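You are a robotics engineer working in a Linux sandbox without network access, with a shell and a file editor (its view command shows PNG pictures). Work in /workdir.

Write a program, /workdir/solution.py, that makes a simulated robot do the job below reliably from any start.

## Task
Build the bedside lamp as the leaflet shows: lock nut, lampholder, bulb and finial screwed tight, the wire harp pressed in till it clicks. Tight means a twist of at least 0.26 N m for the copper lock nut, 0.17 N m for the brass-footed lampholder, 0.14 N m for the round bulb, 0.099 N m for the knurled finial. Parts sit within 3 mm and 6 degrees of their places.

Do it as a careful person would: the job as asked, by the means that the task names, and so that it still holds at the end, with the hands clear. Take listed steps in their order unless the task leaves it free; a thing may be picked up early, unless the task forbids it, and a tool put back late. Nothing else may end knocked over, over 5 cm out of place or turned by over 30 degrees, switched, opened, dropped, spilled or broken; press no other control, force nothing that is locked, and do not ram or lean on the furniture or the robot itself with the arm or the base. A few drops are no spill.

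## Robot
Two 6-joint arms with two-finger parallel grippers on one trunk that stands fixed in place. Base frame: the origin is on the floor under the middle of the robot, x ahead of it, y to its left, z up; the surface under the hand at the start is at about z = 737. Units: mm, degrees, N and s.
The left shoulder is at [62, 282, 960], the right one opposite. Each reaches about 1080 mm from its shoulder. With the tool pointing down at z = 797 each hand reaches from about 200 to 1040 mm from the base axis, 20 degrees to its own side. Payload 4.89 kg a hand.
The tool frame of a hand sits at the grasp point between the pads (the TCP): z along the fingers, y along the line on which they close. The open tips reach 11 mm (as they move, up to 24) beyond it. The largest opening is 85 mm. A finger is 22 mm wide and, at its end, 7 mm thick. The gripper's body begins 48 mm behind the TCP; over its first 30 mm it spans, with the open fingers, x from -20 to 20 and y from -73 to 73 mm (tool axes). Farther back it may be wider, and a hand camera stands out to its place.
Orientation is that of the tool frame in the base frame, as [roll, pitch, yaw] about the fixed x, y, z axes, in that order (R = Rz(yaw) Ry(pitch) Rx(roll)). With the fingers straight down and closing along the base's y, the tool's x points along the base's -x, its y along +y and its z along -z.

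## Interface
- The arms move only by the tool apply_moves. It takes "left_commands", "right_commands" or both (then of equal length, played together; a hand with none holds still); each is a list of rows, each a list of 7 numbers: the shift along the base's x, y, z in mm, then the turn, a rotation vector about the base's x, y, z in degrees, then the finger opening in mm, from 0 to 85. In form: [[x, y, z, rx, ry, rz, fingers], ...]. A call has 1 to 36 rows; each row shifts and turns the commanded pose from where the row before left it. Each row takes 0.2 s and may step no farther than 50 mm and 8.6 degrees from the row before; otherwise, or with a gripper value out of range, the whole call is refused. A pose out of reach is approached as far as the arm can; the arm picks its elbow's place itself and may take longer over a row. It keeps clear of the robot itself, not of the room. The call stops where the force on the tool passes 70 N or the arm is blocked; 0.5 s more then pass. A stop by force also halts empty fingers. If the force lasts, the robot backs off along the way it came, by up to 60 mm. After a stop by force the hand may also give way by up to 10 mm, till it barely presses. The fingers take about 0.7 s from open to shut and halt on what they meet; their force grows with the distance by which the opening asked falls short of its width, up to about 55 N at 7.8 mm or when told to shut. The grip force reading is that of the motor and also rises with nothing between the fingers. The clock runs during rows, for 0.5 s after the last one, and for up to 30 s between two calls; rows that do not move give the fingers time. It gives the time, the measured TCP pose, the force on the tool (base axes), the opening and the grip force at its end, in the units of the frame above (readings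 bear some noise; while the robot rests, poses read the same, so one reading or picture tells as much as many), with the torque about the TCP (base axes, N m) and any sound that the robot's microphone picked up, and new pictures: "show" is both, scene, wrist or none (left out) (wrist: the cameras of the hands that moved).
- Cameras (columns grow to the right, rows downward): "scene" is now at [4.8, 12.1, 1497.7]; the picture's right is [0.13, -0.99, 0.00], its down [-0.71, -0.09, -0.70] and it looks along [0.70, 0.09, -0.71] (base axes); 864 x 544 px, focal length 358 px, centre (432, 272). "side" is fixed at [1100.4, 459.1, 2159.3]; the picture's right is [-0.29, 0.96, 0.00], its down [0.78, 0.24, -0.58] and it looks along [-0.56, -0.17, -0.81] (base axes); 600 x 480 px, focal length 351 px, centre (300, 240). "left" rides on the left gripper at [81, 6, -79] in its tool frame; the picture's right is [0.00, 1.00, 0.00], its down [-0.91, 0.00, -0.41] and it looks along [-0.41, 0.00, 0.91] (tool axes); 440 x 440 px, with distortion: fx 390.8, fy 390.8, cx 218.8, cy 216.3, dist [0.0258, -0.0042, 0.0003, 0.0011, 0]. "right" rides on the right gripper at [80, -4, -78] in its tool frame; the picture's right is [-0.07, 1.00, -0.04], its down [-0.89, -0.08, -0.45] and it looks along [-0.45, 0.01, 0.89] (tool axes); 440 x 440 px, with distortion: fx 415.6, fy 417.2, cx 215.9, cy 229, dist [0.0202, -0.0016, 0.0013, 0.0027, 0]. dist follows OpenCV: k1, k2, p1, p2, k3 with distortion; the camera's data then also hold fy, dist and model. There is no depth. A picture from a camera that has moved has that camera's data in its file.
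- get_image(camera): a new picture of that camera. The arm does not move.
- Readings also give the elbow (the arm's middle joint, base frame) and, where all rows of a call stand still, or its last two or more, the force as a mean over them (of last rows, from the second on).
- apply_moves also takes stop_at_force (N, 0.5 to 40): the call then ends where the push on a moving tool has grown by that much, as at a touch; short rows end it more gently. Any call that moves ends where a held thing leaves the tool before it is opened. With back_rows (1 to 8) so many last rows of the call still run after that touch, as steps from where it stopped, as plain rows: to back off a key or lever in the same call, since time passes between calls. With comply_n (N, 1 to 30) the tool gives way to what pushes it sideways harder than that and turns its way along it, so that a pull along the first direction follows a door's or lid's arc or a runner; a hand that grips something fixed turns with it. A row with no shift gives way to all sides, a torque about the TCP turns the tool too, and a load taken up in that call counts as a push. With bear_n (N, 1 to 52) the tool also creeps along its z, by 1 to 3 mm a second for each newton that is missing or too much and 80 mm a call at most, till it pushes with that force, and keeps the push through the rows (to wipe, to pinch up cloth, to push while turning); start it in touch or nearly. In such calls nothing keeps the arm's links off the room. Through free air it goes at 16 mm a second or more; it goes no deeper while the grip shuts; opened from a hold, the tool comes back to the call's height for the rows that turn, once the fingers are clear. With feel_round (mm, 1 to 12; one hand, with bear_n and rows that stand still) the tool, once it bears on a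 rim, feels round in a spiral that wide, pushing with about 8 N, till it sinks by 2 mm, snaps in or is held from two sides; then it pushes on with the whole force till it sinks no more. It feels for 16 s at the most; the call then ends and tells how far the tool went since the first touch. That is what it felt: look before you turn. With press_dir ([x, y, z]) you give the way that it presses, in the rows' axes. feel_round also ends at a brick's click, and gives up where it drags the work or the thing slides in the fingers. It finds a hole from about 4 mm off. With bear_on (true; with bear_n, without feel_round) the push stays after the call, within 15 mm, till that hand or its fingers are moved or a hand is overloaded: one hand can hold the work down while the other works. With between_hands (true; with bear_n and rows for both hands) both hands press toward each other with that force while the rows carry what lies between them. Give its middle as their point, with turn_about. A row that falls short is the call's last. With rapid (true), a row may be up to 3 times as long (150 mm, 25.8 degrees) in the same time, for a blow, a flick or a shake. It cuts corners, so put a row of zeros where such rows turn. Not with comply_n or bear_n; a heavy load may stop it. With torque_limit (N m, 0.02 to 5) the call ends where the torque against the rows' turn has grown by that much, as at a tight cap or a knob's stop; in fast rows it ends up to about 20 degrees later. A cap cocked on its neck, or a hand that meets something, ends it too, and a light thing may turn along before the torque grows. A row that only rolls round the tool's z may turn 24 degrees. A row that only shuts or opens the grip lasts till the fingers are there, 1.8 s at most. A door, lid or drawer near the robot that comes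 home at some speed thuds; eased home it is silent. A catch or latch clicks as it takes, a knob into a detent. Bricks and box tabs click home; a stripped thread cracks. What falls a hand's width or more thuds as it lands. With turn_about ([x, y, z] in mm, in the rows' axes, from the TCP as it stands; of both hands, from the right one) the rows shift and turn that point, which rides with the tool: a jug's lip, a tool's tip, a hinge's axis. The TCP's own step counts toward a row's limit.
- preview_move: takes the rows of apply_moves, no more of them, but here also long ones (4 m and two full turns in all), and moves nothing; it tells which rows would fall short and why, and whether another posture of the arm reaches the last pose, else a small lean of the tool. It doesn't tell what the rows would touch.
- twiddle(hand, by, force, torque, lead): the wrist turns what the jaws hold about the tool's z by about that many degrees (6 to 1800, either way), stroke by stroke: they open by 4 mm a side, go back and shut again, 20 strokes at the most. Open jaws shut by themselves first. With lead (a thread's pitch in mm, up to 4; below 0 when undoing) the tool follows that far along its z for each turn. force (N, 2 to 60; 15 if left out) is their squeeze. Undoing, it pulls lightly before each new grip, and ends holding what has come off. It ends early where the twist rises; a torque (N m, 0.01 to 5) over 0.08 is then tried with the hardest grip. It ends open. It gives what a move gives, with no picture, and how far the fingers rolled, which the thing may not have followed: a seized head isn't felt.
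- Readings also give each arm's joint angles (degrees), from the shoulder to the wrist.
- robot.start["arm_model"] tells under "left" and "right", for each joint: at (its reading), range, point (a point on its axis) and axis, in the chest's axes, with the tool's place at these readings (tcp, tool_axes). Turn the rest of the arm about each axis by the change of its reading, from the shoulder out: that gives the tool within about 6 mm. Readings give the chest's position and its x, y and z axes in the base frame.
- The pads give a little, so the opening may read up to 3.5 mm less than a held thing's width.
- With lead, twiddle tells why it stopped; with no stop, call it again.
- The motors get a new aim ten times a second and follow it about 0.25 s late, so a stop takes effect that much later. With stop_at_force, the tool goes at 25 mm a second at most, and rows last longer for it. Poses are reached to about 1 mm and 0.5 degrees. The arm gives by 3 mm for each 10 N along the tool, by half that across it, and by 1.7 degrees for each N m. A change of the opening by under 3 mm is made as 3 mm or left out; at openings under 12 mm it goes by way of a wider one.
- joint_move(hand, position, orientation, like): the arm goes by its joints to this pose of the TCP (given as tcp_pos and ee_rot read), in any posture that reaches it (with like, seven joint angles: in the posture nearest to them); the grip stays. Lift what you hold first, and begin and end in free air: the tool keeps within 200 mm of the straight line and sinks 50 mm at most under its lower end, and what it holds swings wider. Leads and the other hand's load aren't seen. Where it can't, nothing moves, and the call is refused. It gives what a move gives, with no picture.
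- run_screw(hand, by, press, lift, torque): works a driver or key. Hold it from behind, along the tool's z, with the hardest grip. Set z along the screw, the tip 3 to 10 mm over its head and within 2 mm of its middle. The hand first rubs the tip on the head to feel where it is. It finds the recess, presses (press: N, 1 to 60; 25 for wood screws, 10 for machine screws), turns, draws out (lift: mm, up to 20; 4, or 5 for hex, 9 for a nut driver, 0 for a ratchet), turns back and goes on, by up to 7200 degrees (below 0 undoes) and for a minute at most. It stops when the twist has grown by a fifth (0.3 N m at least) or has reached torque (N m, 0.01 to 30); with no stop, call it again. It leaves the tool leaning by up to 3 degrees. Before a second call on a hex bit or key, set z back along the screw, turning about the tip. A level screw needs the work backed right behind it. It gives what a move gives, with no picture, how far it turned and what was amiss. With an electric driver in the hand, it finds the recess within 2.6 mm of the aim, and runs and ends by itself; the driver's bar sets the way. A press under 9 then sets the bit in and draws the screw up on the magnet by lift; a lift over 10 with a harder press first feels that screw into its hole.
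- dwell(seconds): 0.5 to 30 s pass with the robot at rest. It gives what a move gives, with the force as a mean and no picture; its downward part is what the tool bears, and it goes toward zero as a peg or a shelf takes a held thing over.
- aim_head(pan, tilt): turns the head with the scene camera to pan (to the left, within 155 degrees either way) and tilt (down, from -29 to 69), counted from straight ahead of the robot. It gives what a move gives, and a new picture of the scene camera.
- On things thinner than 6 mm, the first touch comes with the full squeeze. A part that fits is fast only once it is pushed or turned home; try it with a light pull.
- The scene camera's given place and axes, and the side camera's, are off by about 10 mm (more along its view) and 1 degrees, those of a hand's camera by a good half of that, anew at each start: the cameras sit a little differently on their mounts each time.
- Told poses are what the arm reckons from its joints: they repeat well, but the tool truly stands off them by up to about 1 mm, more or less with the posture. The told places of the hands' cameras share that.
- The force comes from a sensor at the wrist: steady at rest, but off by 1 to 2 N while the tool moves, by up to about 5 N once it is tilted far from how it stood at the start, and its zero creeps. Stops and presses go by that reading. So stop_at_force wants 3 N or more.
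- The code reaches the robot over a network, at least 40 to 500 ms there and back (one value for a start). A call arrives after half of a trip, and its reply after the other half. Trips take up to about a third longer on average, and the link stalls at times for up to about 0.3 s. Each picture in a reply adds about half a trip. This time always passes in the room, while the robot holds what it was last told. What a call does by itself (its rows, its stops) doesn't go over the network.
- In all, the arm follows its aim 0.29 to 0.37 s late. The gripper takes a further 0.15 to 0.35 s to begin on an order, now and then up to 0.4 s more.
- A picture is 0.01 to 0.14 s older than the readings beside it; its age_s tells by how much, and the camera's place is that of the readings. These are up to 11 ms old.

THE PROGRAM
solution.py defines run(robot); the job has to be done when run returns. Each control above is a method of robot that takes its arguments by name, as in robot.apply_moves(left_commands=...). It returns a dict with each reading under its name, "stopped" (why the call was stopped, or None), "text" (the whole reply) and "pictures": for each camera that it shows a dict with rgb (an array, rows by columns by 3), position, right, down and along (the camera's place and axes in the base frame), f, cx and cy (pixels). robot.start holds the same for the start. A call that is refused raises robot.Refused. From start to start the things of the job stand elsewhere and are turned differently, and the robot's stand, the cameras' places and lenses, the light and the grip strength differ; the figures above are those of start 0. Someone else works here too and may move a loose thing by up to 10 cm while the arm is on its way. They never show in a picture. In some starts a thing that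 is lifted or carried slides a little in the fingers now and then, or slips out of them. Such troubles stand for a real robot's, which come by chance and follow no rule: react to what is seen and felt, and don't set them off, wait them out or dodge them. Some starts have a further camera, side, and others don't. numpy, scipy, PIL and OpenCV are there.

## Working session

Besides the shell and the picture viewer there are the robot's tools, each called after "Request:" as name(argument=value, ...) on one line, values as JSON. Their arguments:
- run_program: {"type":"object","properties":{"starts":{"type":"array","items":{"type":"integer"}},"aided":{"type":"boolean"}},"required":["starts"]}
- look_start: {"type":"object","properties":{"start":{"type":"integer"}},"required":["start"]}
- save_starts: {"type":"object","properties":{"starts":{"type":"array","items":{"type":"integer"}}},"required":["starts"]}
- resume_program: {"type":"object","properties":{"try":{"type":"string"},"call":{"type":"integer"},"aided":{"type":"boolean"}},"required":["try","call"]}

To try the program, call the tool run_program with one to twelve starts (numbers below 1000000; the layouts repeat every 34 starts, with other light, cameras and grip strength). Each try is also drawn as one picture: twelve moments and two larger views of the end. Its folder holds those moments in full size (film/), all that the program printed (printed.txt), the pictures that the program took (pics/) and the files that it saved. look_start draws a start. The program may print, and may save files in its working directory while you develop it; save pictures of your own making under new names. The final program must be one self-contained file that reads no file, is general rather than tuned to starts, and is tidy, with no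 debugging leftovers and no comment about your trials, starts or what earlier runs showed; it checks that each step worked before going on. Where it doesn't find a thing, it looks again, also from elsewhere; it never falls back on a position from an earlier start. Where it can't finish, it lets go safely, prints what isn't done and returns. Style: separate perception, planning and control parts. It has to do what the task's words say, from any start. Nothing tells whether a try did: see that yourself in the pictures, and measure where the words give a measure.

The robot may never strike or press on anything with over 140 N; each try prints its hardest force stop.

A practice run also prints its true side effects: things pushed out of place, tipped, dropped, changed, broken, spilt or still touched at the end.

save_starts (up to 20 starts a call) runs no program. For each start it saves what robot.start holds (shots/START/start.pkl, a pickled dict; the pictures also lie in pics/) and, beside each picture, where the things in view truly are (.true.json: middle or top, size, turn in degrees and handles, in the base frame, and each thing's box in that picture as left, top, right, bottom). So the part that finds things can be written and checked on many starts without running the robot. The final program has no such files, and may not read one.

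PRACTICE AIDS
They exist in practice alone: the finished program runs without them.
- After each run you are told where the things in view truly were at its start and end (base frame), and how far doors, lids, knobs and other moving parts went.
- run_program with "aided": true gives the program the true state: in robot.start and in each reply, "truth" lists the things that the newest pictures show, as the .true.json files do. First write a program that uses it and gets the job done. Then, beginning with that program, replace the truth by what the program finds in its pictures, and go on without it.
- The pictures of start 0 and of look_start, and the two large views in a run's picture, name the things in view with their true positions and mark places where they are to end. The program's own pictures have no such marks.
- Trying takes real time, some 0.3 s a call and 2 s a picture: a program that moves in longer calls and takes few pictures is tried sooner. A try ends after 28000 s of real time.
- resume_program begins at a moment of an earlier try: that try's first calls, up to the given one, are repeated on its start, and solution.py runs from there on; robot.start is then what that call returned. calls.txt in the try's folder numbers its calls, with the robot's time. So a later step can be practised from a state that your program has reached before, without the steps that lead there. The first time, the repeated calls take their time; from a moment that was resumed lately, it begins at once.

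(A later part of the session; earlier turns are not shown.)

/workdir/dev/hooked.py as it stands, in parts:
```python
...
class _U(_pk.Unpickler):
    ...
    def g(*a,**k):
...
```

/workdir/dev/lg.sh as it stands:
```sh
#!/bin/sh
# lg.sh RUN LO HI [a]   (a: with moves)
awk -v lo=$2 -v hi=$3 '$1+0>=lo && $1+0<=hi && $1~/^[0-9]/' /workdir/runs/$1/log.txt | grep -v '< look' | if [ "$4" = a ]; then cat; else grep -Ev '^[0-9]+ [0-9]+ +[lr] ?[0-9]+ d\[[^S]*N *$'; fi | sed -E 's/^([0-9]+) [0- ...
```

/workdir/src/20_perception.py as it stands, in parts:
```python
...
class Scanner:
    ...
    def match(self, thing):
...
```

```bash
cd /workdir; ls runs/026_start47 | grep state | tr '\n' ' '; n=$(ls runs/026_start47 | grep -m1 _harp | cut -c6-9 | sed 's/^0*//'); W=170 dev/lg.sh 026_start47 $n $((n+135)) | grep -v "< track" | head -70
```

```text
state0056_cup.pk state0076_barrel.pk state0097_ring.pk state0129_ball.pk state0149_ring.pk state0168_cone.pk state0231_sleeve.pk state0249_saddle.pk state0266_nut.pk state0362_lampholder.pk state0470_bulb.pk state0546_harp.pk state0581_shade.pk state0604_finial.pk state1468_end.pk 546 < find_on_lamp 0.48 over seat -0.1 bulb mid[667.5 159 964.6] tilt0.1 dir30 ERR[0.5 -2 -0.4] Ttilt0 Tyaw-74.0
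546 > build =========== harp
546 > sight_saddle 
553 < locate_lamp 0.46 moved[1.1 1.1 1] foot mid[667.9 160.1 869.8] tilt0.0 dir30 ERR[0.9 -0.9 40.8] Ttilt0 Tyaw166.0
553 < turn_to_saddle 30.0 -> 23.2 true [-157.0]
553 < plan_part right harp tool [875 -115.6 873.6] ax[26.9 25.1 -43.9] yaw-136.9 lean41 cost5 held[77.2 0 101.4] goal None
553 > take right harp tool [875 -115.6 873.6] ax[26.9 25.1 -43.9] yaw-136.9 lean41 cost5 held[77.2 0 101.4]
557 < sight_resting harp mid[878.7 -109.6 809.4] tilt1.3 dir-92 ERR[-1.3 -0.6 2.4] Ttilt2 Tyaw-92.0
561 > put_on 
565 < sight_load harp mid[661.7 210 1085.6] tilt0.9 dir-157 ERR[-0.3 1 1.6] Ttilt1 Tyaw-157.0
568 < sight_load harp mid[668.4 160 978.1] tilt0.4 dir-157 ERR[0.4 1 1.1] Ttilt0 Tyaw-157.0
568 < locate_lamp 0.54 moved[0.6 0.7 -1.1] foot mid[668.5 160.8 868.8] tilt0.0 dir23 ERR[1.5 -0.2 39.8] Ttilt0 Tyaw166.0
569 > enter [668.5 160.8 905.5] ax[0 0 57.3] yaw-156.8
571 < enter at [0.5 0.7 -4.6]
571 > press_till_click 
577 r 3 d[0 0 -1.2 0 0 0] g0.0 -> [661.8 163.2 1023.5] F[-4.2 1.5 3.6] Tz-0.05 w16.4 74.4N heard: snap
578 < press_till_click True
581 < find_on_lamp 0.63 over seat 0.6 harp mid[668.4 160.7 957.6] tilt0.2 dir23 ERR[0.4 0.7 0.6] Ttilt0 Tyaw-157.0
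581 > build =========== shade
581 < plan_part left shade tool [869.6 372.4 842.8] ax[0.4 5 -57.1] yaw84.8 lean5 cost8 held[17.6 0 103.7] goal None
581 > take left shade tool [869.6 372.4 842.8] ax[0.4 5 -57.1] yaw84.8 lean5 cost8 held[17.6 0 103.7]
585 < sight_resting shade mid[871.7 399.1 785.5] tilt0.0 dir24 ERR[0.7 0.1 0.5] Ttilt0 Tyaw-95.0
590 > put_on 
594 < sight_load shade mid[673.1 203.1 1088.7] tilt1.2 dir112 ERR[-0.9 -0.9 0.7] Ttilt0 Tyaw-7.0
594 < locate_lamp 0.41 moved[0.2 -1 0.3] foot mid[668.6 159.8 880] tilt0.0 dir23 ERR[1.6 -1.2 51] Ttilt0 Tyaw166.0
597 < sight_load shade mid[668.5 160.3 990.8] tilt0.2 dir113 ERR[-0.5 -0.7 -0.2] Ttilt1 Tyaw-6.0
597 < locate_lamp 0.41 moved[-0 -0.1 0.3] foot mid[668.6 159.7 880.2] tilt0.0 dir23 ERR[1.6 -1.3 51.2] Ttilt0 Tyaw166.0
598 > enter [668.6 159.7 938.6] ax[0 0 57.3] yaw113.2
600 < enter at [-0.3 0.5 -5.2]
601 l 9 d[0 0 -7.2 0 0 0] g0.0 stop4 -> [694 157.9 1030.6] F[0.7 0.9 1.1] Tz0.02 w3.5 69.7N STOP:row 9 (left touch
601 < lower True over 0.1
604 < find_on_lamp 0.73 over seat 0.1 shade mid[667.9 160.6 973.4] tilt1.2 dir113 ERR[-1.1 -0.4 0.4] Ttilt0 Tyaw-6.0
604 > build =========== finial
604 < plan_part left finial tool [947.8 26.7 769.3] ax[8.6 -17.6 -53.8] yaw116.1 lean81 cost45 held[-8.9 0 22.6] goal None
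604 > take left finial tool [947.8 26.7 769.3] ax[8.6 -17.6 -53.8] yaw116.1 lean81 cost45 held[-8.9 0 22.6]
607 < sight_resting finial mid[947 20.5 748.9] tilt100.1 dir139 ERR[0 -0.5 0.9] Ttilt100 Tyaw-131.0
613 < sight_resting finial mid[949.9 21.2 748.6] tilt100.9 dir118 ERR[-0.1 -0.8 0.6] Ttilt100 Tyaw-151.0
613 < plan_part left finial tool [948.1 24.7 769.6] ax[9.1 -17.4 -53.8] yaw117.6 lean81 cost41 held[-8.9 0 23.1] goal [657.9 342.1 744] ax[-15.8 -0 55.1] yaw-94.0
613 > take left finial tool [948.1 24.7 769.6] ax[9.1 -17.4 -53.8] yaw117.6 lean81 cost41 held[-8.9 0 23.1]
616 < sight_resting finial mid[950 21.5 748.6] tilt100.9 dir118 ERR[-0 -0.5 0.6] Ttilt100 Tyaw-151.0
620 > set_down 
622 < sight_load finial mid[654.5 342 785.7] tilt16.5 dir-94 ERR[-0.5 -1 0.7] Ttilt15 Tyaw-90.0
624 l15 d[0 0 -29 0 0 0] g11.5 stop4 -> [675.1 342.3 760.8] F[3.7 5.4 2.2] Tz0.71 w16.8 37.1N STOP:row 14 (left touch
627 < sight_resting finial mid[659.8 341.9 754.2] tilt0.0 dir-94 ERR[0.8 -1.1 1.2] Ttilt0 Tyaw-90.0
627 < plan_part left finial tool [659.8 341.9 767.1] ax[0 0 -57.3] yaw-169.3 lean0 cost27 held[-0 -0 25.4] goal None
627 > take left finial tool [659.8 341.9 767.1] ax[0 0 -57.3] yaw-169.3 lean0 cost27 held[-0 -0 25.4]
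630 < sight_resting finial mid[659.8 342.1 754.1] tilt0.0 dir-94 ERR[0.8 -0.9 1.1] Ttilt0 Tyaw-90.0
635 > put_on 
639 < sight_load finial mid[673.3 201.4 1057] tilt0.4 dir-112 ERR[0.3 -0.6 1] Ttilt0 Tyaw-107.0
639 < locate_lamp 0.56 moved[0.2 0.6 0.2] foot mid[668.8 160.3 880.4] tilt0.0 dir23 ERR[1.8 -0.7 51.4] Ttilt0 Tyaw166.0
640 > start_thread 
643 l13 d[0 0 -12 0 0 0] g11.5 stop4 -> [668.3 159.9 1046] F[-0.8 -0.8 -0.2] Tz0.00 w16.4 35.2N STOP:row 6 (left touch
645 l13 d[-0.2 -0.1 -0.3 0 0 -100] g11.5 -> [668.3 160.2 1045.8] F[0.1 -0.7 3.1] Tz0.00 w16.4 35.7N heard: pop
652 l13 d[0 0 -12 0 0 0] g11.5 stop4 -> [671.2 160.2 1047] F[-0.5 0.3 2] Tz-0.01 w16.4 36.1N STOP:row 7 (left touch
661 l13 d[0 0 -12 0 0 0] g11.5 stop4 -> [670.1 161.7 1046.4] F[0.3 -0.2 0.8] Tz0.01 w16.4 35.3N STOP:row 7 (left touch
670 l13 d[0 0 -12 0 0 0] g11.5 stop4 -> [668.3 161.2 1046.1] F[1 -0.3 -0.8] Tz0.00 w16.4 35.2N STOP:row 7 (left touch
681 l13 d[0 0 -12 0 0 0] g11.5 stop4 -> [667.7 160.3 1046.2] F[0.6 0.9 0] Tz-0.01 w16.0 35.2N STOP:row 7 (left touch
```

```bash
cd /workdir && W=140 dev/lg.sh 026_start47 640 735 a | grep -v "< track" | head -90 | sed 's/ g11.5//; s/ 0 0 0\]/]/' | cut -c1-130
```

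```text
640 l 5 d[-4.5 -41.3 -1.5 0 0.4 0] -> [669.3 160.5 1068.9] F[0.5 0.6 0] Tz-0.01 w16.4 35.9N 
640 > start_thread 
641 l 5 d[0 0 -19.1] -> [669.1 160.6 1049.9] F[0.2 0.4 0.3] Tz0.01 w16.4 36.1N 
642 l 3 d[0 0 0] -> [669.1 160.6 1050] F[0.4 0.4 0.3] Tz0.00 w16.4 36.0N 
643 l13 d[0 0 -12] stop4 -> [668.3 159.9 1046] F[-0.8 -0.8 -0.2] Tz0.00 w16.4 35.2N STOP:row 6 (left touch
644 l 3 d[0 0 -1.2] -> [668.5 159.9 1046] F[-2.6 -0.4 2.4] Tz0.01 w16.4 35.6N 
645 l13 d[-0.2 -0.1 -0.3 0 0 -100] -> [668.3 160.2 1045.8] F[0.1 -0.7 3.1] Tz0.00 w16.4 35.7N heard: pop
646 l 3 d[-0.1 -0.2 1] -> [668.3 160.1 1045.8] F[0.6 -0.2 0.2] Tz-0.01 w16.4 35.4N 
647 l 3 d[0 0 2.2] -> [668.4 159.8 1047.5] F[0.5 0 -0.6] Tz-0.01 w16.4 35.3N 
648 l 3 d[0 0 2] -> [668.5 159.8 1049.3] F[0.5 0.3 -0.8] Tz-0.02 w16.4 35.6N 
649 l13 d[0 0 0 0 0 100] -> [668.7 159.8 1049.4] F[0.4 0.4 -0.4] Tz-0.03 w16.4 35.3N 
650 l 2 d[2.7 0.5 -0.2 -0.1 0.4 0] -> [671.4 160.5 1049.3] F[-0.1 0.9 -0.5] Tz-0.01 w16.4 35.1N 
651 l 3 d[0 0 0] -> [671.4 160.5 1049.4] F[0 0.7 -0.3] Tz-0.01 w16.4 35.5N 
652 l13 d[0 0 -12] stop4 -> [671.2 160.2 1047] F[-0.5 0.3 2] Tz-0.01 w16.4 36.1N STOP:row 7 (left touch
653 l 3 d[0 0 -0.2] -> [671.1 160.2 1047] F[-0.3 0.3 1.9] Tz-0.01 w16.4 35.6N 
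654 l13 d[-0.6 -0.4 -0.3 0 0 -100] -> [670.7 160.3 1046.4] F[0.1 -0.2 3.2] Tz0.00 w16.4 35.4N 
655 l 3 d[0 -0.2 1.3] -> [670.8 160.1 1047.5] F[0.2 0 -0.3] Tz-0.01 w16.4 34.8N 
656 l 3 d[0 0 2.2] -> [670.6 160.1 1049.2] F[0.4 0 -0.5] Tz0.00 w16.4 35.2N 
657 l 3 d[0 0 2] -> [670.7 160.1 1051] F[0.4 -0.2 -0.8] Tz0.01 w16.4 35.3N 
658 l13 d[0 0 0 0 0 100] -> [670.9 160.1 1051.2] F[0.1 0.4 -0.7] Tz-0.02 w16.4 35.1N 
659 l 2 d[-0.7 1.9 -2.5 0 -0.5 0.3] -> [670.3 161.9 1048.7] F[0.2 -0.2 -0.3] Tz0.00 w16.4 34.5N 
660 l 3 d[0 0 0] -> [670.3 161.8 1048.7] F[0.3 -0.3 -0.6] Tz0.00 w16.4 35.3N 
661 l13 d[0 0 -12] stop4 -> [670.1 161.7 1046.4] F[0.3 -0.2 0.8] Tz0.01 w16.4 35.3N STOP:row 7 (left touch
662 l 3 d[0 0 -0.5] -> [670.1 161.7 1046.4] F[0.5 0 0.2] Tz0.02 w16.4 35.5N 
663 l13 d[-0.3 -0.2 -0.3 0 0 -100] -> [669.9 161.5 1046.1] F[-0.3 -1.4 2.9] Tz0.00 w16.4 34.8N 
664 l 3 d[-0.1 -0.2 1.3] -> [669.7 161.4 1047] F[0 -0.4 0.7] Tz-0.01 w16.4 34.5N 
665 l 3 d[0 0 2.2] -> [669.7 161.4 1048.8] F[0.4 -0.1 -0.1] Tz0.00 w16.4 34.8N 
666 l 3 d[0 0 2] -> [670.1 161.3 1050.7] F[0.8 0.2 -0.9] Tz-0.02 w16.4 34.3N 
667 l13 d[0 0 0 0 0 100] -> [669.9 161.4 1050.3] F[0.2 0 -0.9] Tz-0.03 w16.4 34.8N 
668 l 2 d[-1.4 0.2 -1.6 0.4 0.2 -0.2] -> [668.4 161.8 1048.8] F[0.5 -1.1 -0.6] Tz0.00 w16.4 35.5N 
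669 l 3 d[0 0 0] -> [668.4 161.9 1048.8] F[0.4 -1.1 -0.8] Tz-0.01 w16.4 35.3N 
670 l13 d[0 0 -12] stop4 -> [668.3 161.2 1046.1] F[1 -0.3 -0.8] Tz0.00 w16.4 35.2N STOP:row 7 (left touch
671 l 3 d[0 0 -1] -> [668.3 161.2 1046.7] F[0.7 -0.3 2.4] Tz-0.01 w16.4 35.0N 
672 l13 d[-0.3 -0.2 -0.3 0 0 -100] -> [668.8 161.3 1046.3] F[1.2 -0.4 2.7] Tz0.01 w16.4 35.2N 
673 l 3 d[0.1 0.1 1.3] -> [668.5 161.4 1046.8] F[1.4 -0.7 0.8] Tz-0.02 w16.4 35.2N 
674 l 3 d[0.2 0.1 0.6] -> [668.5 161.4 1046.8] F[1.3 -0.5 1] Tz-0.02 w16.4 34.9N 
675 l 3 d[0.2 0.1 0.7] -> [668.9 161.8 1047.3] F[1.2 -0.8 -0.5] Tz-0.01 w16.4 35.2N 
676 l 3 d[0 0 2.2] -> [668.9 161.8 1049.4] F[0.5 -0.1 -1] Tz-0.01 w16.4 35.2N 
677 l 3 d[0 0 2] -> [668.8 161.5 1051.4] F[0.4 0 -1] Tz-0.02 w16.4 34.2N 
678 l13 d[0 0 0 0 0 100] -> [668.2 162 1051.6] F[-0.2 -0.9 -0.2] Tz-0.04 w16.4 34.4N 
679 l 2 d[-1 -1.2 -2.1 -0.2 0.3 0] -> [667.3 160.3 1050.1] F[0.5 0.5 -1] Tz0.00 w16.4 35.2N 
680 l 3 d[0 0 0] -> [667.3 160.3 1049.9] F[0.4 0.9 -0.7] Tz0.00 w16.4 35.0N 
681 l13 d[0 0 -12] stop4 -> [667.7 160.3 1046.2] F[0.6 0.9 0] Tz-0.01 w16.0 35.2N STOP:row 7 (left touch
682 l 3 d[0 0 -0.8] -> [667.7 160.5 1046.8] F[0.8 0.8 2.8] Tz0.00 w16.0 35.0N 
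683 l13 d[-0.6 -0.4 -0.3 0 0 -100] -> [667.3 160.3 1046.5] F[2.3 -0.9 2.9] Tz0.00 w16.0 34.8N 
684 l 3 d[0.3 -0.3 1.3] -> [667.5 160.2 1046.7] F[2.1 -0.2 0.8] Tz-0.01 w16.0 34.4N 
685 l 3 d[0.3 -0.2 0.6] -> [667.7 159.9 1047.6] F[1.8 -0.3 -0.6] Tz-0.02 w16.0 34.8N 
686 l 3 d[0.3 -0.2 0] -> [667.9 159.1 1047.5] F[1.3 0.4 -0.6] Tz-0.01 w16.0 34.9N 
687 l 3 d[0 0 2.2] -> [668.4 159.1 1049.5] F[0.3 0.4 -0.3] Tz-0.02 w16.0 34.9N 
688 l 3 d[0 0 2] -> [668 159.3 1051.3] F[0.3 0.6 -0.5] Tz-0.02 w16.0 35.0N 
689 l13 d[0 0 0 0 0 100] -> [668.2 159.5 1051.4] F[0.6 0.3 -0.4] Tz-0.03 w16.0 35.2N 
690 l 2 d[0.3 -0.5 -1.7 -0.1 -0.3 0.1] -> [668.3 159.4 1050.2] F[0.7 0.5 -0.2] Tz0.01 w16.0 35.0N 
691 l 3 d[0 0 0] -> [668.3 159.4 1050.3] F[0.7 0.4 -0.4] Tz0.00 w16.0 34.7N 
692 l13 d[0 0 -12] stop4 -> [668.4 159.1 1046.8] F[0.2 0.8 1.5] Tz-0.01 w16.0 35.1N STOP:row 7 (left touch
693 l 3 d[0 0 -0.4] -> [668.4 159.1 1046.8] F[0.2 0.9 0.8] Tz-0.01 w16.0 34.3N 
694 l13 d[-0.5 -0.3 -0.3 0 0 -100] -> [667.9 158.9 1046.4] F[0.3 0.5 3] Tz-0.02 w16.0 35.1N 
695 l 3 d[-0.1 0 1.3] -> [667.9 159 1047.2] F[0.8 0.4 -0.6] Tz-0.02 w16.0 34.8N 
696 l 3 d[0 0 2.2] -> [668 159.1 1049.1] F[0.9 0.5 -0.6] Tz-0.02 w16.0 34.5N 
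697 l 3 d[0 0 2] -> [668.1 159.1 1050.7] F[0.4 0.3 -0.9] Tz-0.01 w16.0 34.4N 
698 l13 d[0 0 0 0 0 100] -> [668 159 1051] F[0.2 1.1 -0.5] Tz-0.03 w16.0 35.5N 
699 l 2 d[2.1 -0.1 -2.1 0.1 -0.2 -0.3] -> [669.4 158.6 1049.1] F[0.2 0.9 -0.1] Tz0.00 w16.0 34.3N 
700 l 3 d[0 0 0] -> [669.4 158.7 1049.2] F[0 1 -0.3] Tz0.00 w16.0 34.7N 
701 l13 d[0 0 -12] stop4 -> [669.1 158.7 1045.8] F[0.4 0.1 0] Tz-0.01 w16.0 34.8N STOP:row 7 (left touch
702 l 3 d[0 0 -0.9] -> [669.1 158.7 1045.7] F[0.6 0 -0.2] Tz-0.01 w16.0 34.7N 
703 l13 d[-0.3 -0.2 -0.3 0 0 -100] -> [669.2 158.7 1045.3] F[-0.5 0.1 0.3] Tz0.01 w16.0 34.7N 
704 l 3 d[0 0 2.2] -> [669.1 158.1 1047] F[-0.4 0.3 -0.7] Tz-0.02 w16.0 34.9N 
705 l 3 d[0 0 2] -> [669 158.2 1048.8] F[0 0.3 -0.4] Tz-0.04 w16.0 34.4N 
706 l13 d[0 0 0 0 0 100] -> [669.4 158.3 1049.3] F[0.2 0.9 -0.3] Tz-0.02 w16.0 35.1N 
706 !!SNAG in start_thread the thread does not take the finial
706 > put_back 
707 l 3 d[0 0 0] -> [669.4 158.5 1049] F[0.3 0.6 0] Tz-0.01 w16.0 34.6N 
707 > set_down 
708 l31 d[-30.9 -346.4 -251.5 0.2 0.1 -22.4] -> [642.7 -139.3 908.4] F[0.4 -0.1 -0.3] Tz-0.01 w12.1 8.7N STOP:row 20 (left held th
708 !!SNAG in set_down stopped in row 20 (left hand): the held thing left the tool; the commanded pose is now the measured one
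708 > put_back 
709 l 3 d[0 0 0] -> [643 -138.5 908.5] F[0.2 0.5 0] Tz-0.01 w12.1 7.3N heard: thud
710 l 1 d[0 0 0] g27.5 -> [643 -138.5 908.5] F[-0.1 0.4 0.3] Tz-0.02 w27.7 0.0N heard: thud
710 > sweep 
711 l19 d[-162.7 599.3 181.6 -0.3 -0.3 26.3] g27.5 -> [479.8 460.2 1089.8] F[0.3 -0.1 0.4] Tz-0.03 w27.7 0.0N heard: thud, thud, t
712 r 1 d[0 0 0] g85.0 -> [480.4 -459.4 1090.2] F[0.1 0.6 -0.1] Tz0.00 w85.0 0.0N 
713 r16 d[185 495 -30.1 -1.5 8.9 20] g85.0 -> [664.9 35.7 1060.5] F[0.3 0.6 0] Tz0.02 w85.0 0.0N 
715 r 7 d[25 -145 0 -0.1 1 -30] g85.0 -> [690.2 -109.8 1060.4] F[0.3 1 -0.5] Tz0.03 w85.0 0.0N 
717 r 7 d[0 -150 0 0 0 20] g85.0 -> [689.9 -260 1060.6] F[1 1 -0.1] Tz0.04 w85.0 0.1N 
719 r 7 d[135 0 0 2.1 -9.8 5] g85.0 -> [825.6 -259.3 1060] F[0.7 0.4 -0.6] Tz0.02 w85.0 0.1N 
721 r 7 d[-15 150 0 0 0 -25] g85.0 -> [809.8 -109.6 1060.5] F[0.6 0.5 0] Tz0.03 w85.0 0.0N 
723 r 7 d[-55 130 0 0.2 -3 25] g85.0 -> [754.8 20.5 1060.1] F[1.1 0.4 -0.2] Tz0.02 w85.0 0.0N 
725 r 9 d[35 -225 0 10.8 -18.8 30] g85.0 -> [789.9 -204.8 1060] F[0.1 0.4 -0.6] Tz0.04 w85.0 0.0N 
727 r10 d[-90 250 0 1.9 -4.6 -45] g85.0 -> [700.3 45.6 1060] F[-0.5 0.7 0] Tz-0.01 w85.0 0.0N 
729 r 8 d[25 70 0 3.3 11.4 -32] g85.0 -> [725 115.7 1060] F[-0.2 0.6 0.8] Tz0.02 w85.0 0.0N 
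731 r18 d[-245 -575 30.1 4.8 17.1 32] g85.0 -> [480.1 -459.4 1090.3] F[0.7 0.7 -0.5] Tz0.03 w85.0 0.1N 
```

```bash
cd /workdir && grep -h -o "heard: [a-z ,]*" runs/02[2-6]*/log.txt | sort | uniq -c; grep "heard: pop" runs/0*/log.txt | cut -c1-170
```

```text
      1 heard: crash
      1 heard: pop
     17 heard: snap
      7 heard: thud
      3 heard: thud, thud
      1 heard: thud, thud, thud, thud
runs/026_start47/log.txt:645 1334  l13 d[-0.2 -0.1 -0.3 0 0 -100] g11.5 -> [668.3 160.2 1045.8] F[0.1 -0.7 3.1] Tz0.00 w16.4 35.7N heard: pop
```

```bash
cd /workdir && cat > dev/lp.py <<'EOF'
import re,glob,numpy as np
def moves(run):
    out=[];tag='';step=''
    for l in open(f'/workdir/runs/{run}/log.txt'):
        m=re.match(r'(\d+) (\d+) +([lr]) ?(\d+) d\[(.*?)\] g([\d.]+)(.*?)-> \[(.*?)\] F\[(.*?)\] Tz([-\d.]+) w([-\d.]+) ([-\d.]+)N(.*)',l)
        if m:
            a=lambda s:np.array(s.split(),float)
            out.append(dict(n=int(m[1]),t=int(m[2]),rows=int(m[4]),d=a(m[5]),g=float(m[6]),opt=m[7],p=a(m[8]),F=a(m[9]),T=float(m[10]),w=float(m[11]),grip=float(m[12]),rest=m[13],tag=tag,step=step))
        elif re.match(r'\d+ \d+ > ',l):
            w=l.split(); tag=w[3]
            if tag=='build': step=w[-1]
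        elif re.match(r'\d+ \d+ < (start_thread|press_till_click|centre_by_touch|tighten|screw_down|enter|lower)',l): tag='after_'+l.split()[3]
    return out
EOF
cat > /tmp/a.py <<'EOF'
import sys; sys.path.insert(0,'/workdir/dev')
from lp import *
np.set_printoptions(precision=1,suppress=True)
for r in sorted(glob.glob('/workdir/runs/02[2-6]*')):
    r=r.split('/')[-1]
    try: M=moves(r)
    except FileNotFoundError: continue
    for i,m in enumerate(M):
        if 'snap' in m['rest']:
            j=max(k for k in range(i+1) if M[k]['tag']=='put_on');f0=M[j]['F']
            s=f"{r} {m['tag']} before {[round(float((x['F']-f0)[2]),1) for x in M[max(j+1,i-4):i+1]]}"
            fin=[x for x in M[i:] if x['step']=='finial']
            for tag in('start_thread','centre_by_touch','after_centre_by_touch','tighten'):
                F=np.array([x['F'] for x in fin if x['tag']==tag])
                if len(F):
                    if tag in('start_thread','centre_by_touch'): z=F[1]
                    F=F-z;s+=f" | {np.hypot(F[:,0],F[:,1]).max():.1f} pull {-F[:,2].min():.1f}"
            print(s)
EOF
python3 /tmp/a.py; W=140 dev/lg.sh 026_start47 568 579 a | cut -c1-120 | grep -v "<"
```

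```text
022_start43 press_till_click before [0.2, 2.6, 5.2, 8.5, 9.8] | 1.4 pull 8.5 | 0.7 pull 0.3 | 0.9 pull 0.7 | 0.9 pull 1.0
023_start44 press_till_click before [0.1, 1.1, 2.9, 4.9, 6.9] | 0.5 pull 5.0 | 0.5 pull -0.0 | 1.2 pull 0.5 | 0.8 pull 0.1
023_start46 press_till_click before [1.1, 0.7, 0.8, 3.6, 3.8] | 3.1 pull 5.0 | 0.7 pull 0.4 | 1.0 pull 1.2 | 0.9 pull 1.3
023_start55 press_till_click before [0.5, 0.6, 0.3, 3.4, 3.7] | 1.8 pull 6.9 | 1.7 pull -0.0 | 2.5 pull 0.8 | 1.0 pull 0.4
025_start45 press_till_click before [2.5, 4.5, 5.8, 7.6, 8.1] | 3.8 pull 5.5 | 1.5 pull 0.2 | 2.7 pull 0.6 | 0.9 pull 0.2
025_start49 press_till_click before [-0.1, -0.5, -0.7, 0.7, 3.0] | 3.4 pull 5.8 | 2.7 pull 1.3 | 1.6 pull 1.7 | 0.9 pull 1.7
025_start50 press_till_click before [-0.1, 0.1, -0.1, 2.9, 2.9] | 3.5 pull 5.6 | 2.7 pull 0.6 | 1.0 pull 0.5 | 1.5 pull 0.3
025_start51 press_till_click before [0.0, -0.2, 0.5, 2.4, 2.9] | 1.7 pull 5.2 | 0.7 pull 0.1 | 1.1 pull 0.7 | 0.8 pull 0.6
025_start52 press_till_click before [-0.1, 0.3, 2.8, 4.9, 5.6] | 3.3 pull 6.9 | 0.6 pull 0.2 | 2.5 pull 0.5 | 1.1 pull 0.6
026_start47 press_till_click before [-0.4, -0.3, 1.4, 3.1, 3.7] | 3.1 pull 1.3
026_start48 press_till_click before [0.3, 0.4, 2.3, 4.6, 4.4]
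026_start51 press_till_click before [0.4, 0.0, 0.1, 2.6, 4.7] | 1.1 pull 5.9 | 0.4 pull 0.4 | 0.8 pull 0.6 | 3.1 pull 2.6
026_start53 press_till_click before [-0.7, -0.3, -0.9, 2.7, 3.0] | 1.5 pull 5.4 | 1.1 pull 0.2 | 1.2 pull 0.3 | 0.7 pull -0.0
026_start54 press_till_click before [0.0, -0.3, 1.3, 3.9, 3.7] | 2.4 pull 5.3 | 0.8 pull 0.3 | 3.1 pull 0.5 | 1.3 pull 0.2
026_start56 press_till_click before [6.6, 7.7, 9.7, 11.0, 12.8] | 2.4 pull 5.5 | 2.9 pull 0.4 | 1.2 pull 0.7 | 1.1 pull 0.1
026_start57 press_till_click before [-0.4, 2.6, 4.0, 5.2, 4.9] | 2.5 pull 5.6 | 1.9 pull 0.5 | 1.9 pull 1.1 | 0.7 pull 1.2
026_start58 press_till_click before [0.1, 1.5, 3.3, 4.3, 5.3] | 3.0 pull 5.0 | 0.9 pull 0.5 | 0.7 pull 1.0 | 0.6 pull 0.9
569 r 3 d[0 0 0 0 0 0] g0.0 -> [660.5 163.1 1043.2] F[-1.2 1.4 -0.1] Tz-0.04 w16.4 74.6N 
569 > enter [668.5 160.8 905.5] ax[0 0 57.3] yaw-156.8
570 r 3 d[0.6 0.9 -6.4 0.1 0.3 0.2] g0.0 -> [660.8 164 1037.2] F[-0.7 1.8 0.2] Tz-0.10 w16.4 75.0N 
571 r 9 d[0 0 -8 0 0 0] g0.0 stop4 -> [661.1 164 1029.2] F[-1 1.2 0.4] Tz-0.04 w16.4 74.8N 
571 > press_till_click 
572 r 3 d[0.4 -0.2 -1.3 0 0 0] g0.0 -> [661 164 1027.7] F[-0.9 1.5 -0.1] Tz-0.06 w16.4 74.7N 
573 r 3 d[0.4 -0.2 -1.3 0 0 0] g0.0 -> [661.7 164 1026.5] F[-1.9 1.1 -0.5] Tz-0.03 w16.4 74.8N 
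574 r 3 d[0.4 -0.2 -1.4 0 0 0] g0.0 -> [662 163.5 1025] F[-2.7 1.3 -0.4] Tz-0.04 w16.4 75.0N 
575 r 3 d[0.4 -0.2 -1.4 0 0 0] g0.0 -> [662.2 163.6 1024.6] F[-3.2 1.5 1.3] Tz-0.08 w16.4 74.6N 
576 r 3 d[0.4 -0.2 -1.4 0 0 0] g0.0 -> [662.2 163 1024.1] F[-3.7 2.7 3] Tz-0.07 w16.4 74.8N 
577 r 3 d[0 0 -1.2 0 0 0] g0.0 -> [661.8 163.2 1023.5] F[-4.2 1.5 3.6] Tz-0.05 w16.4 74.4N heard: snap
578 r 3 d[-1 0.2 1.2 0 0 0] g0.0 -> [661.1 163.5 1023.4] F[-3.1 1.7 1.7] Tz-0.07 w16.4 75.1N 
579 r 1 d[0 0 0 0 0 0] g28.2 -> [662.1 163.4 1022.3] F[-1.1 1.7 0.4] Tz-0.06 w28.1 0.0N 
```

View /workdir/runs/026_start47/film.png

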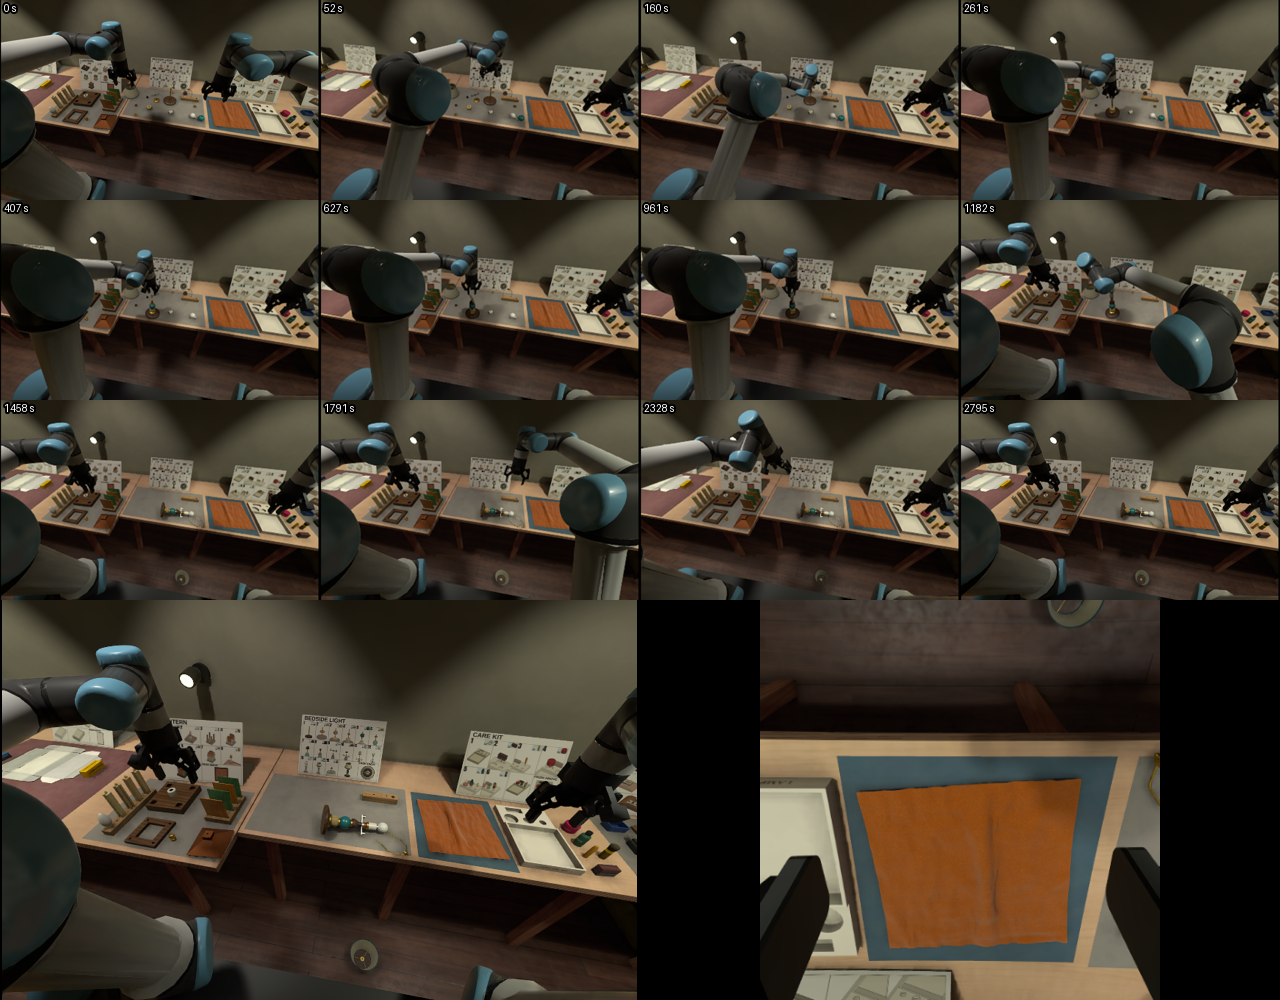

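```bash
cd /workdir && n=$(ls runs/026_start48 | grep -m1 _finial | cut -c6-9 | sed 's/^0*//'); W=170 dev/lg.sh 026_start48 $n $((n+45)) a | grep -v "< track" | head -48 | sed 's/ 0 0 0\]/]/'; grep -m1 "block mid" runs/026_start48/log.txt | cut -c1-100
```

```text
658 < find_on_lamp 0.76 over seat -0.6 shade mid[742.6 256.2 991.5] tilt1.1 dir76 ERR[-0.4 1.2 0.5] Ttilt0 Tyaw76.0
658 > build =========== finial
658 < plan_part right finial tool [966.6 27.9 770.5] ax[14.6 24.7 -49.6] yaw-120.6 lean134 cost60 held[7 0 16] goal None
658 > take right finial tool [966.6 27.9 770.5] ax[14.6 24.7 -49.6] yaw-120.6 lean134 cost60 held[7 0 16]
659 l12 d[-281.8 222.4 -7.8 0.6 1.1 43.5] g15.0 -> [479.7 460.1 1089.9] F[-0.6 0 0.9] Tz0.00 w14.8 0.0N 
660 r 1 d[0 0 0] g57.5 -> [479.6 -459.7 1090] F[0 1.1 0.4] Tz0.00 w57.7 0.1N 
661 r21 d[486.6 487.9 -274.5 14.2 -24.9 59.4] g57.5 -> [966.3 28.2 815.1] F[-0.9 1.9 1.1] Tz-0.10 w57.7 0.0N 
662 < sight_resting finial mid[967.3 41.4 750.6] tilt99.8 dir104 ERR[-0.7 0.4 0.6] Ttilt100 Tyaw-167.0
663 r 2 d[-0.2 -0.4 0 0 0 -0.5] g57.5 -> [966.4 28 815.4] F[-0.7 1.2 1] Tz-0.07 w57.7 0.0N 
664 r15 d[0 0 -45] g57.5 stop4 -> [966.5 27.8 770.8] F[-0.2 2.1 1.3] Tz-0.07 w57.7 0.1N 
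665 r 1 d[0 0 0] g12.7 -> [966.5 27.6 772.3] F[-1.7 2 5] Tz-0.10 w20.3 35.9N 
666 r 1 d[0 0 0] g57.5 -> [966.4 27.8 770.4] F[-0.5 1.8 1.3] Tz-0.08 w58.1 0.2N 
667 r 7 d[0 0 45] g57.5 -> [966.2 27.3 815.8] F[-0.5 1.7 0.6] Tz-0.10 w58.1 0.0N 
668 < sight_resting finial mid[966.9 40.6 752.1] tilt103.2 dir87 ERR[-1.1 -1.4 2.1] Ttilt99 Tyaw-179.0
668 < plan_part right finial tool [962.9 28.6 770.4] ax[21.4 19 -49.6] yaw-138.3 lean138 cost40 held[6.8 -0 13.3] goal None
668 > take right finial tool [962.9 28.6 770.4] ax[21.4 19 -49.6] yaw-138.3 lean138 cost40 held[6.8 -0 13.3]
669 r 6 d[-3.5 1.1 -0.1 0 0 -17.3] g57.5 -> [962.4 29.1 815] F[-0.2 1.2 1] Tz-0.06 w58.1 0.1N 
670 < sight_resting finial mid[966.3 41.2 751.9] tilt100.9 dir91 ERR[-1.7 -0.8 1.9] Ttilt99 Tyaw-179.0
671 r 3 d[-0.9 -0.9 0 0 0 4.4] g57.5 -> [961.7 27.6 815.3] F[-0.2 1.2 0.7] Tz-0.06 w58.1 0.1N 
672 r15 d[0 0 -44.7] g57.5 stop4 -> [961.7 27.9 770.5] F[-0.2 1.5 1.4] Tz-0.07 w58.1 0.0N 
673 r 1 d[0 0 0] g12.7 -> [962 28 773.8] F[-1.3 1.2 5.6] Tz-0.10 w13.3 0.0N 
674 r 1 d[0 0 0] g57.5 -> [962.4 28 774] F[-0.2 1.4 0.6] Tz-0.06 w57.3 0.1N 
675 r 7 d[0 0 45] g57.5 -> [961.2 28 815.8] F[-0.2 1.7 0.9] Tz-0.10 w57.3 0.0N 
676 < sight_resting finial mid[970.5 40.7 754.4] tilt105.0 dir41 ERR[3.5 -5.3 4.4] Ttilt99 Tyaw-157.0
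676 < plan_part right finial tool [959.6 31.1 770.7] ax[21.5 19 -49.6] yaw-138.5 lean135 cost18 held[5 0 11.9] goal [670.1 -138.4 754.6] ax[51.5 20.3 -14.8] yaw117.4
676 > take right finial tool [959.6 31.1 770.7] ax[21.5 19 -49.6] yaw-138.5 lean135 cost18 held[5 0 11.9]
677 r 1 d[0 0 0] g28.7 -> [961.2 28 815.7] F[-0.1 1.7 0.9] Tz-0.10 w29.2 0.1N 
678 r 5 d[-2.4 3.4 0 0 0 -4.6] g28.7 -> [959.4 31.5 815.6] F[0.8 1.6 0.9] Tz-0.04 w29.2 0.0N 
679 < sight_resting finial mid[970 40.2 754.4] tilt105.0 dir32 ERR[3 -5.8 4.4] Ttilt99 Tyaw-157.0
680 r 4 d[-1.9 1.4 0 0 0 -9.4] g28.7 -> [957.8 32.8 815.3] F[0.1 1.3 0.7] Tz-0.07 w29.2 0.1N 
681 r15 d[0 0 -45] g28.7 stop4 -> [957.3 32.8 771.7] F[-0.5 2.3 3.8] Tz-0.02 w29.6 1.2N 
682 r 2 d[0.4 -0.3 -1 -0.2 0.2 -0.1] g28.7 -> [957.5 32.6 770.4] F[-0.8 2.2 3.3] Tz-0.01 w29.6 1.1N 
683 r 1 d[0 0 0] g12.7 -> [957.6 31.9 771.8] F[-0.6 0.7 5.8] Tz-0.03 w12.5 0.1N 
684 r 1 d[0 0 0] g28.7 -> [957.6 31.6 771.8] F[0.8 1.2 0.5] Tz-0.04 w28.5 0.0N 
684 !!SNAG in take the fingers did not close on the finial
684 > build =========== finial
684 < plan_part right finial tool [957.7 32.5 770.7] ax[24.3 15.2 -49.6] yaw32.0 lean135 cost31 held[-5 0 11.9] goal [694.7 -131 754.6] ax[-54.1 -11.5 -14.9] yaw-72.0
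684 > take right finial tool [957.7 32.5 770.7] ax[24.3 15.2 -49.6] yaw32.0 lean135 cost31 held[-5 0 11.9]
685 r36 d[-122.4 -86.1 153.7 5.7 39.9 -133.3] g28.7 -> [835.3 -52.9 923.5] F[-0.7 1.5 1.3] Tz-0.04 w28.5 0.0N 
686 r 8 d[122.4 86.1 -108.7 7.6 -5.2 -46.7] g28.7 -> [957.4 32.4 814.8] F[0.3 1.3 0.5] Tz-0.05 w28.5 0.1N 
687 < sight_resting None
687 !!SNAG in take the finial is not where it was
687 > sweep 
688 r 1 d[0 0 0] g85.0 -> [957.4 32.5 815] F[0.4 1.4 0.7] Tz-0.06 w85.0 0.0N 
689 r25 d[-292.7 2.5 266 -12.8 -6.3 168] g85.0 -> [665 34.9 1080.9] F[0.5 -0.1 0.2] Tz0.01 w85.0 0.0N 
691 r 7 d[25 -145 0 -0.1 1 -30] g85.0 -> [689.7 -110 1080.9] F[-0.3 0.7 0.8] Tz0.03 w85.0 0.2N 
693 r 7 d[0 -150 0 0 0 20] g85.0 -> [689.7 -259.9 1080.8] F[-0.2 0.4 0.7] Tz0.03 w85.0 0.1N 
695 r 7 d[135 0 0 2.2 -9.7 5] g85.0 -> [825 -260 1080.8] F[0 0.4 0.7] Tz0.03 w85.0 0.0N 
38 52 < find block 0.56 block mid[914.9 -56.5 758.7] tilt0.0 dir95 (8.4s)
```

```bash
cd /workdir && n=$(ls runs/026_start59 | grep -m1 _harp | cut -c6-9 | sed 's/^0*//'); W=170 dev/lg.sh 026_start59 $((n+7)) $((n+48)) a | head -62 | sed 's/ 0 0 0\]/]/'
```

```text
684 < track foot backing 0.48 hue 0.71 moved[0.3 0.3 0.4] turned[0 0 0]
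684 < locate_lamp 0.48 moved[0.3 0.3 0.4] foot mid[737.3 119 867.5] tilt0.0 dir30 ERR[-0.7 -1 40.5] Ttilt0 Tyaw107.0
684 < turn_to_saddle 30.2 -> 22.9 true [-157.0]
684 < plan_part right harp tool [882.3 -78.8 872.8] ax[26 26.1 -43.9] yaw-134.8 lean41 cost5 held[77.9 0 102.1] goal None
684 > take right harp tool [882.3 -78.8 872.8] ax[26 26.1 -43.9] yaw-134.8 lean41 cost5 held[77.9 0 102.1]
685 l15 d[-258.6 317.8 75.4 6.6 6.1 93.9] g85.0 -> [480 459.8 1089.7] F[0.8 -0.2 -0.2] Tz-0.01 w84.9 0.1N 
686 r 1 d[0 0 0] g28.3 -> [480.1 -460.2 1089.8] F[0.7 -0.5 -0.5] Tz0.02 w27.9 0.1N 
687 r17 d[402.3 381.2 -172.2 15 -36 45.2] g28.3 -> [882.1 -78.9 917.9] F[0.8 -1.3 -1.6] Tz0.16 w27.9 0.1N 
688 < track harp backing 0.71 hue 0.87 moved[0.4 0.3 -0.1] turned[0 -0 -0.6]
688 < sight_resting harp mid[887.2 -72.8 808.1] tilt1.4 dir-90 ERR[0.2 0.2 2.1] Ttilt1 Tyaw-90.0
689 r 2 d[0.3 0.4 0 0 0 -0.6] g28.3 -> [883 -78.9 917.8] F[0.2 -0.9 -1] Tz0.10 w27.9 0.0N 
690 r15 d[0 0 -45.2] g28.3 stop4 -> [882.6 -79.1 872.3] F[1.6 -0.4 -0.6] Tz0.16 w27.9 0.1N 
691 r 1 d[0 0 0] g0.0 -> [882.7 -78.7 873.2] F[0.6 0.9 1.6] Tz0.28 w16.7 73.3N 
692 r 7 d[0 0 45] g0.0 -> [882.9 -78.6 917] F[0.8 -1.1 -2.9] Tz0.16 w16.7 72.9N 
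692 > put_on 
693 r23 d[-192.2 171.1 232.9 0.2 -1 -66.7] g0.0 -> [690.5 92 1150.4] F[1.1 0.2 -1.2] Tz-0.05 w16.4 72.8N 
695 r 6 d[31.7 77.8 0] g0.0 -> [722.2 170.2 1150.1] F[0.8 0 -1.2] Tz-0.02 w16.4 72.6N 
696 < track harp backing 0.53 hue 0.77 moved[3.1 0.5 1.7] turned[1.8 2 2.3]
696 < sight_load harp mid[727.2 168.4 1082.4] tilt2.2 dir-160 ERR[-2.8 1.4 7.4] Ttilt1 Tyaw-157.0
696 < track foot backing 0.61 hue 0.89 moved[1.6 -0.1 0.3] turned[0 0 0]
696 < locate_lamp 0.61 moved[1.6 -0.1 0.3] foot mid[738.9 118.9 867.8] tilt0.0 dir23 ERR[0.9 -1.1 40.8] Ttilt0 Tyaw107.0
697 r 6 d[-28.3 -80.8 3.3 -0.8 -1.9 2.9] g0.0 -> [694.1 88.7 1153.3] F[0.4 0.7 -1.5] Tz-0.07 w16.4 72.8N 
698 r 2 d[-0.3 1 0.5 0.3 -0.1 0.3] g0.0 -> [694 89.9 1154.3] F[1 0.8 -1.4] Tz-0.10 w16.4 72.6N 
700 r 6 d[27.7 79.3 0] g0.0 -> [720.6 169.6 1154.4] F[0.1 0.4 -1.1] Tz-0.04 w16.4 73.3N 
701 r 2 d[0.9 -0.6 -0.6 -0.2 -0.1 -0.2] g0.0 -> [721.6 169.3 1153.1] F[0.3 0.9 -1.2] Tz-0.09 w16.4 72.2N 
702 < track harp backing 0.74 hue 0.80 moved[2.1 -0.6 4.6] turned[-1.9 -2.4 -2.4]
702 < sight_load harp mid[732.2 165.4 1081.1] tilt2.3 dir-154 ERR[0.2 -0.6 3.1] Ttilt2 Tyaw-155.0
702 < track foot backing 0.61 hue 0.89 moved[0.1 -0.1 0.2] turned[0 0 0]
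702 < locate_lamp 0.61 moved[0.1 -0.1 0.2] foot mid[738.9 118.8 868] tilt0.0 dir23 ERR[0.9 -1.2 41] Ttilt0 Tyaw107.0
702 !!SNAG in put_on the harp lies badly in the hand
702 > put_back 
703 r 3 d[0 0 0] g0.0 -> [721.7 169.3 1153.1] F[0.3 1.1 -1.3] Tz-0.11 w16.4 72.5N 
704 r28 d[161.4 -247.4 -236 0.2 3.5 63.6] g0.0 -> [839.4 -10.8 1127.7] F[0.8 -0.1 -1.3] Tz0.07 w0.0 55.3N STOP:row 10 (right held thing left the tool; the c heard: thud, 
704 !!SNAG in put_back stopped in row 10 (right hand): the held thing left the tool; the commanded pose is now the measured one
704 > put_back 
705 r 3 d[0 0 0] g0.0 -> [839.5 -10.7 1127.7] F[0.8 -0.4 -1.3] Tz0.08 w0.0 55.7N 
706 r 1 d[0 0 0] g28.5 -> [839.5 -10.8 1127.7] F[0.3 -0.6 -1.2] Tz0.08 w28.8 0.1N 
706 > sweep 
707 r 1 d[0 0 0] g85.0 -> [839.4 -10.7 1127.7] F[0.8 -0.2 -1.4] Tz0.07 w85.2 0.1N 
708 r10 d[-174.4 45.8 -78.4 -20.3 45.5 -6.7] g85.0 -> [664.9 34.8 1049.7] F[1 -0.2 -0.1] Tz0.03 w85.2 0.2N 
710 r 7 d[25 -145 0 -0.1 0.9 -30] g85.0 -> [690.3 -110 1049.1] F[0.2 -0.1 -1.1] Tz0.02 w85.2 0.0N 
712 r 7 d[0 -150 0 0 0 20] g85.0 -> [690.1 -260.3 1049.4] F[0 0.5 0] Tz0.03 w85.2 0.1N 
714 r 7 d[135 0 0 2.2 -9.7 5] g85.0 -> [825.2 -259.7 1049.1] F[0.1 0.2 -0.5] Tz0.02 w85.2 0.0N 
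716 r 7 d[-15 150 0 0 0 -25] g85.0 -> [809.9 -109.7 1049] F[0.8 -1.1 0.2] Tz0.03 w85.2 0.0N 
718 r 7 d[-55 130 0 0.1 -3 25] g85.0 -> [755 20.2 1049.3] F[0.9 -0.9 -0.7] Tz0.03 w85.2 0.1N 
720 r 9 d[35 -225 0 10.9 -18.8 29.9] g85.0 -> [790 -205.3 1049] F[0.8 -0.7 -0.7] Tz0.08 w85.2 0.1N 
722 r10 d[-90 250 0 1.8 -4.5 -45] g85.0 -> [700 45.8 1049.5] F[0.5 -0.8 -1.1] Tz0.05 w85.2 0.0N 
724 r 8 d[25 70 0 3.3 11.3 -32] g85.0 -> [725 115.3 1049.1] F[0.3 -0.3 -0.6] Tz0.01 w85.2 0.0N 
```

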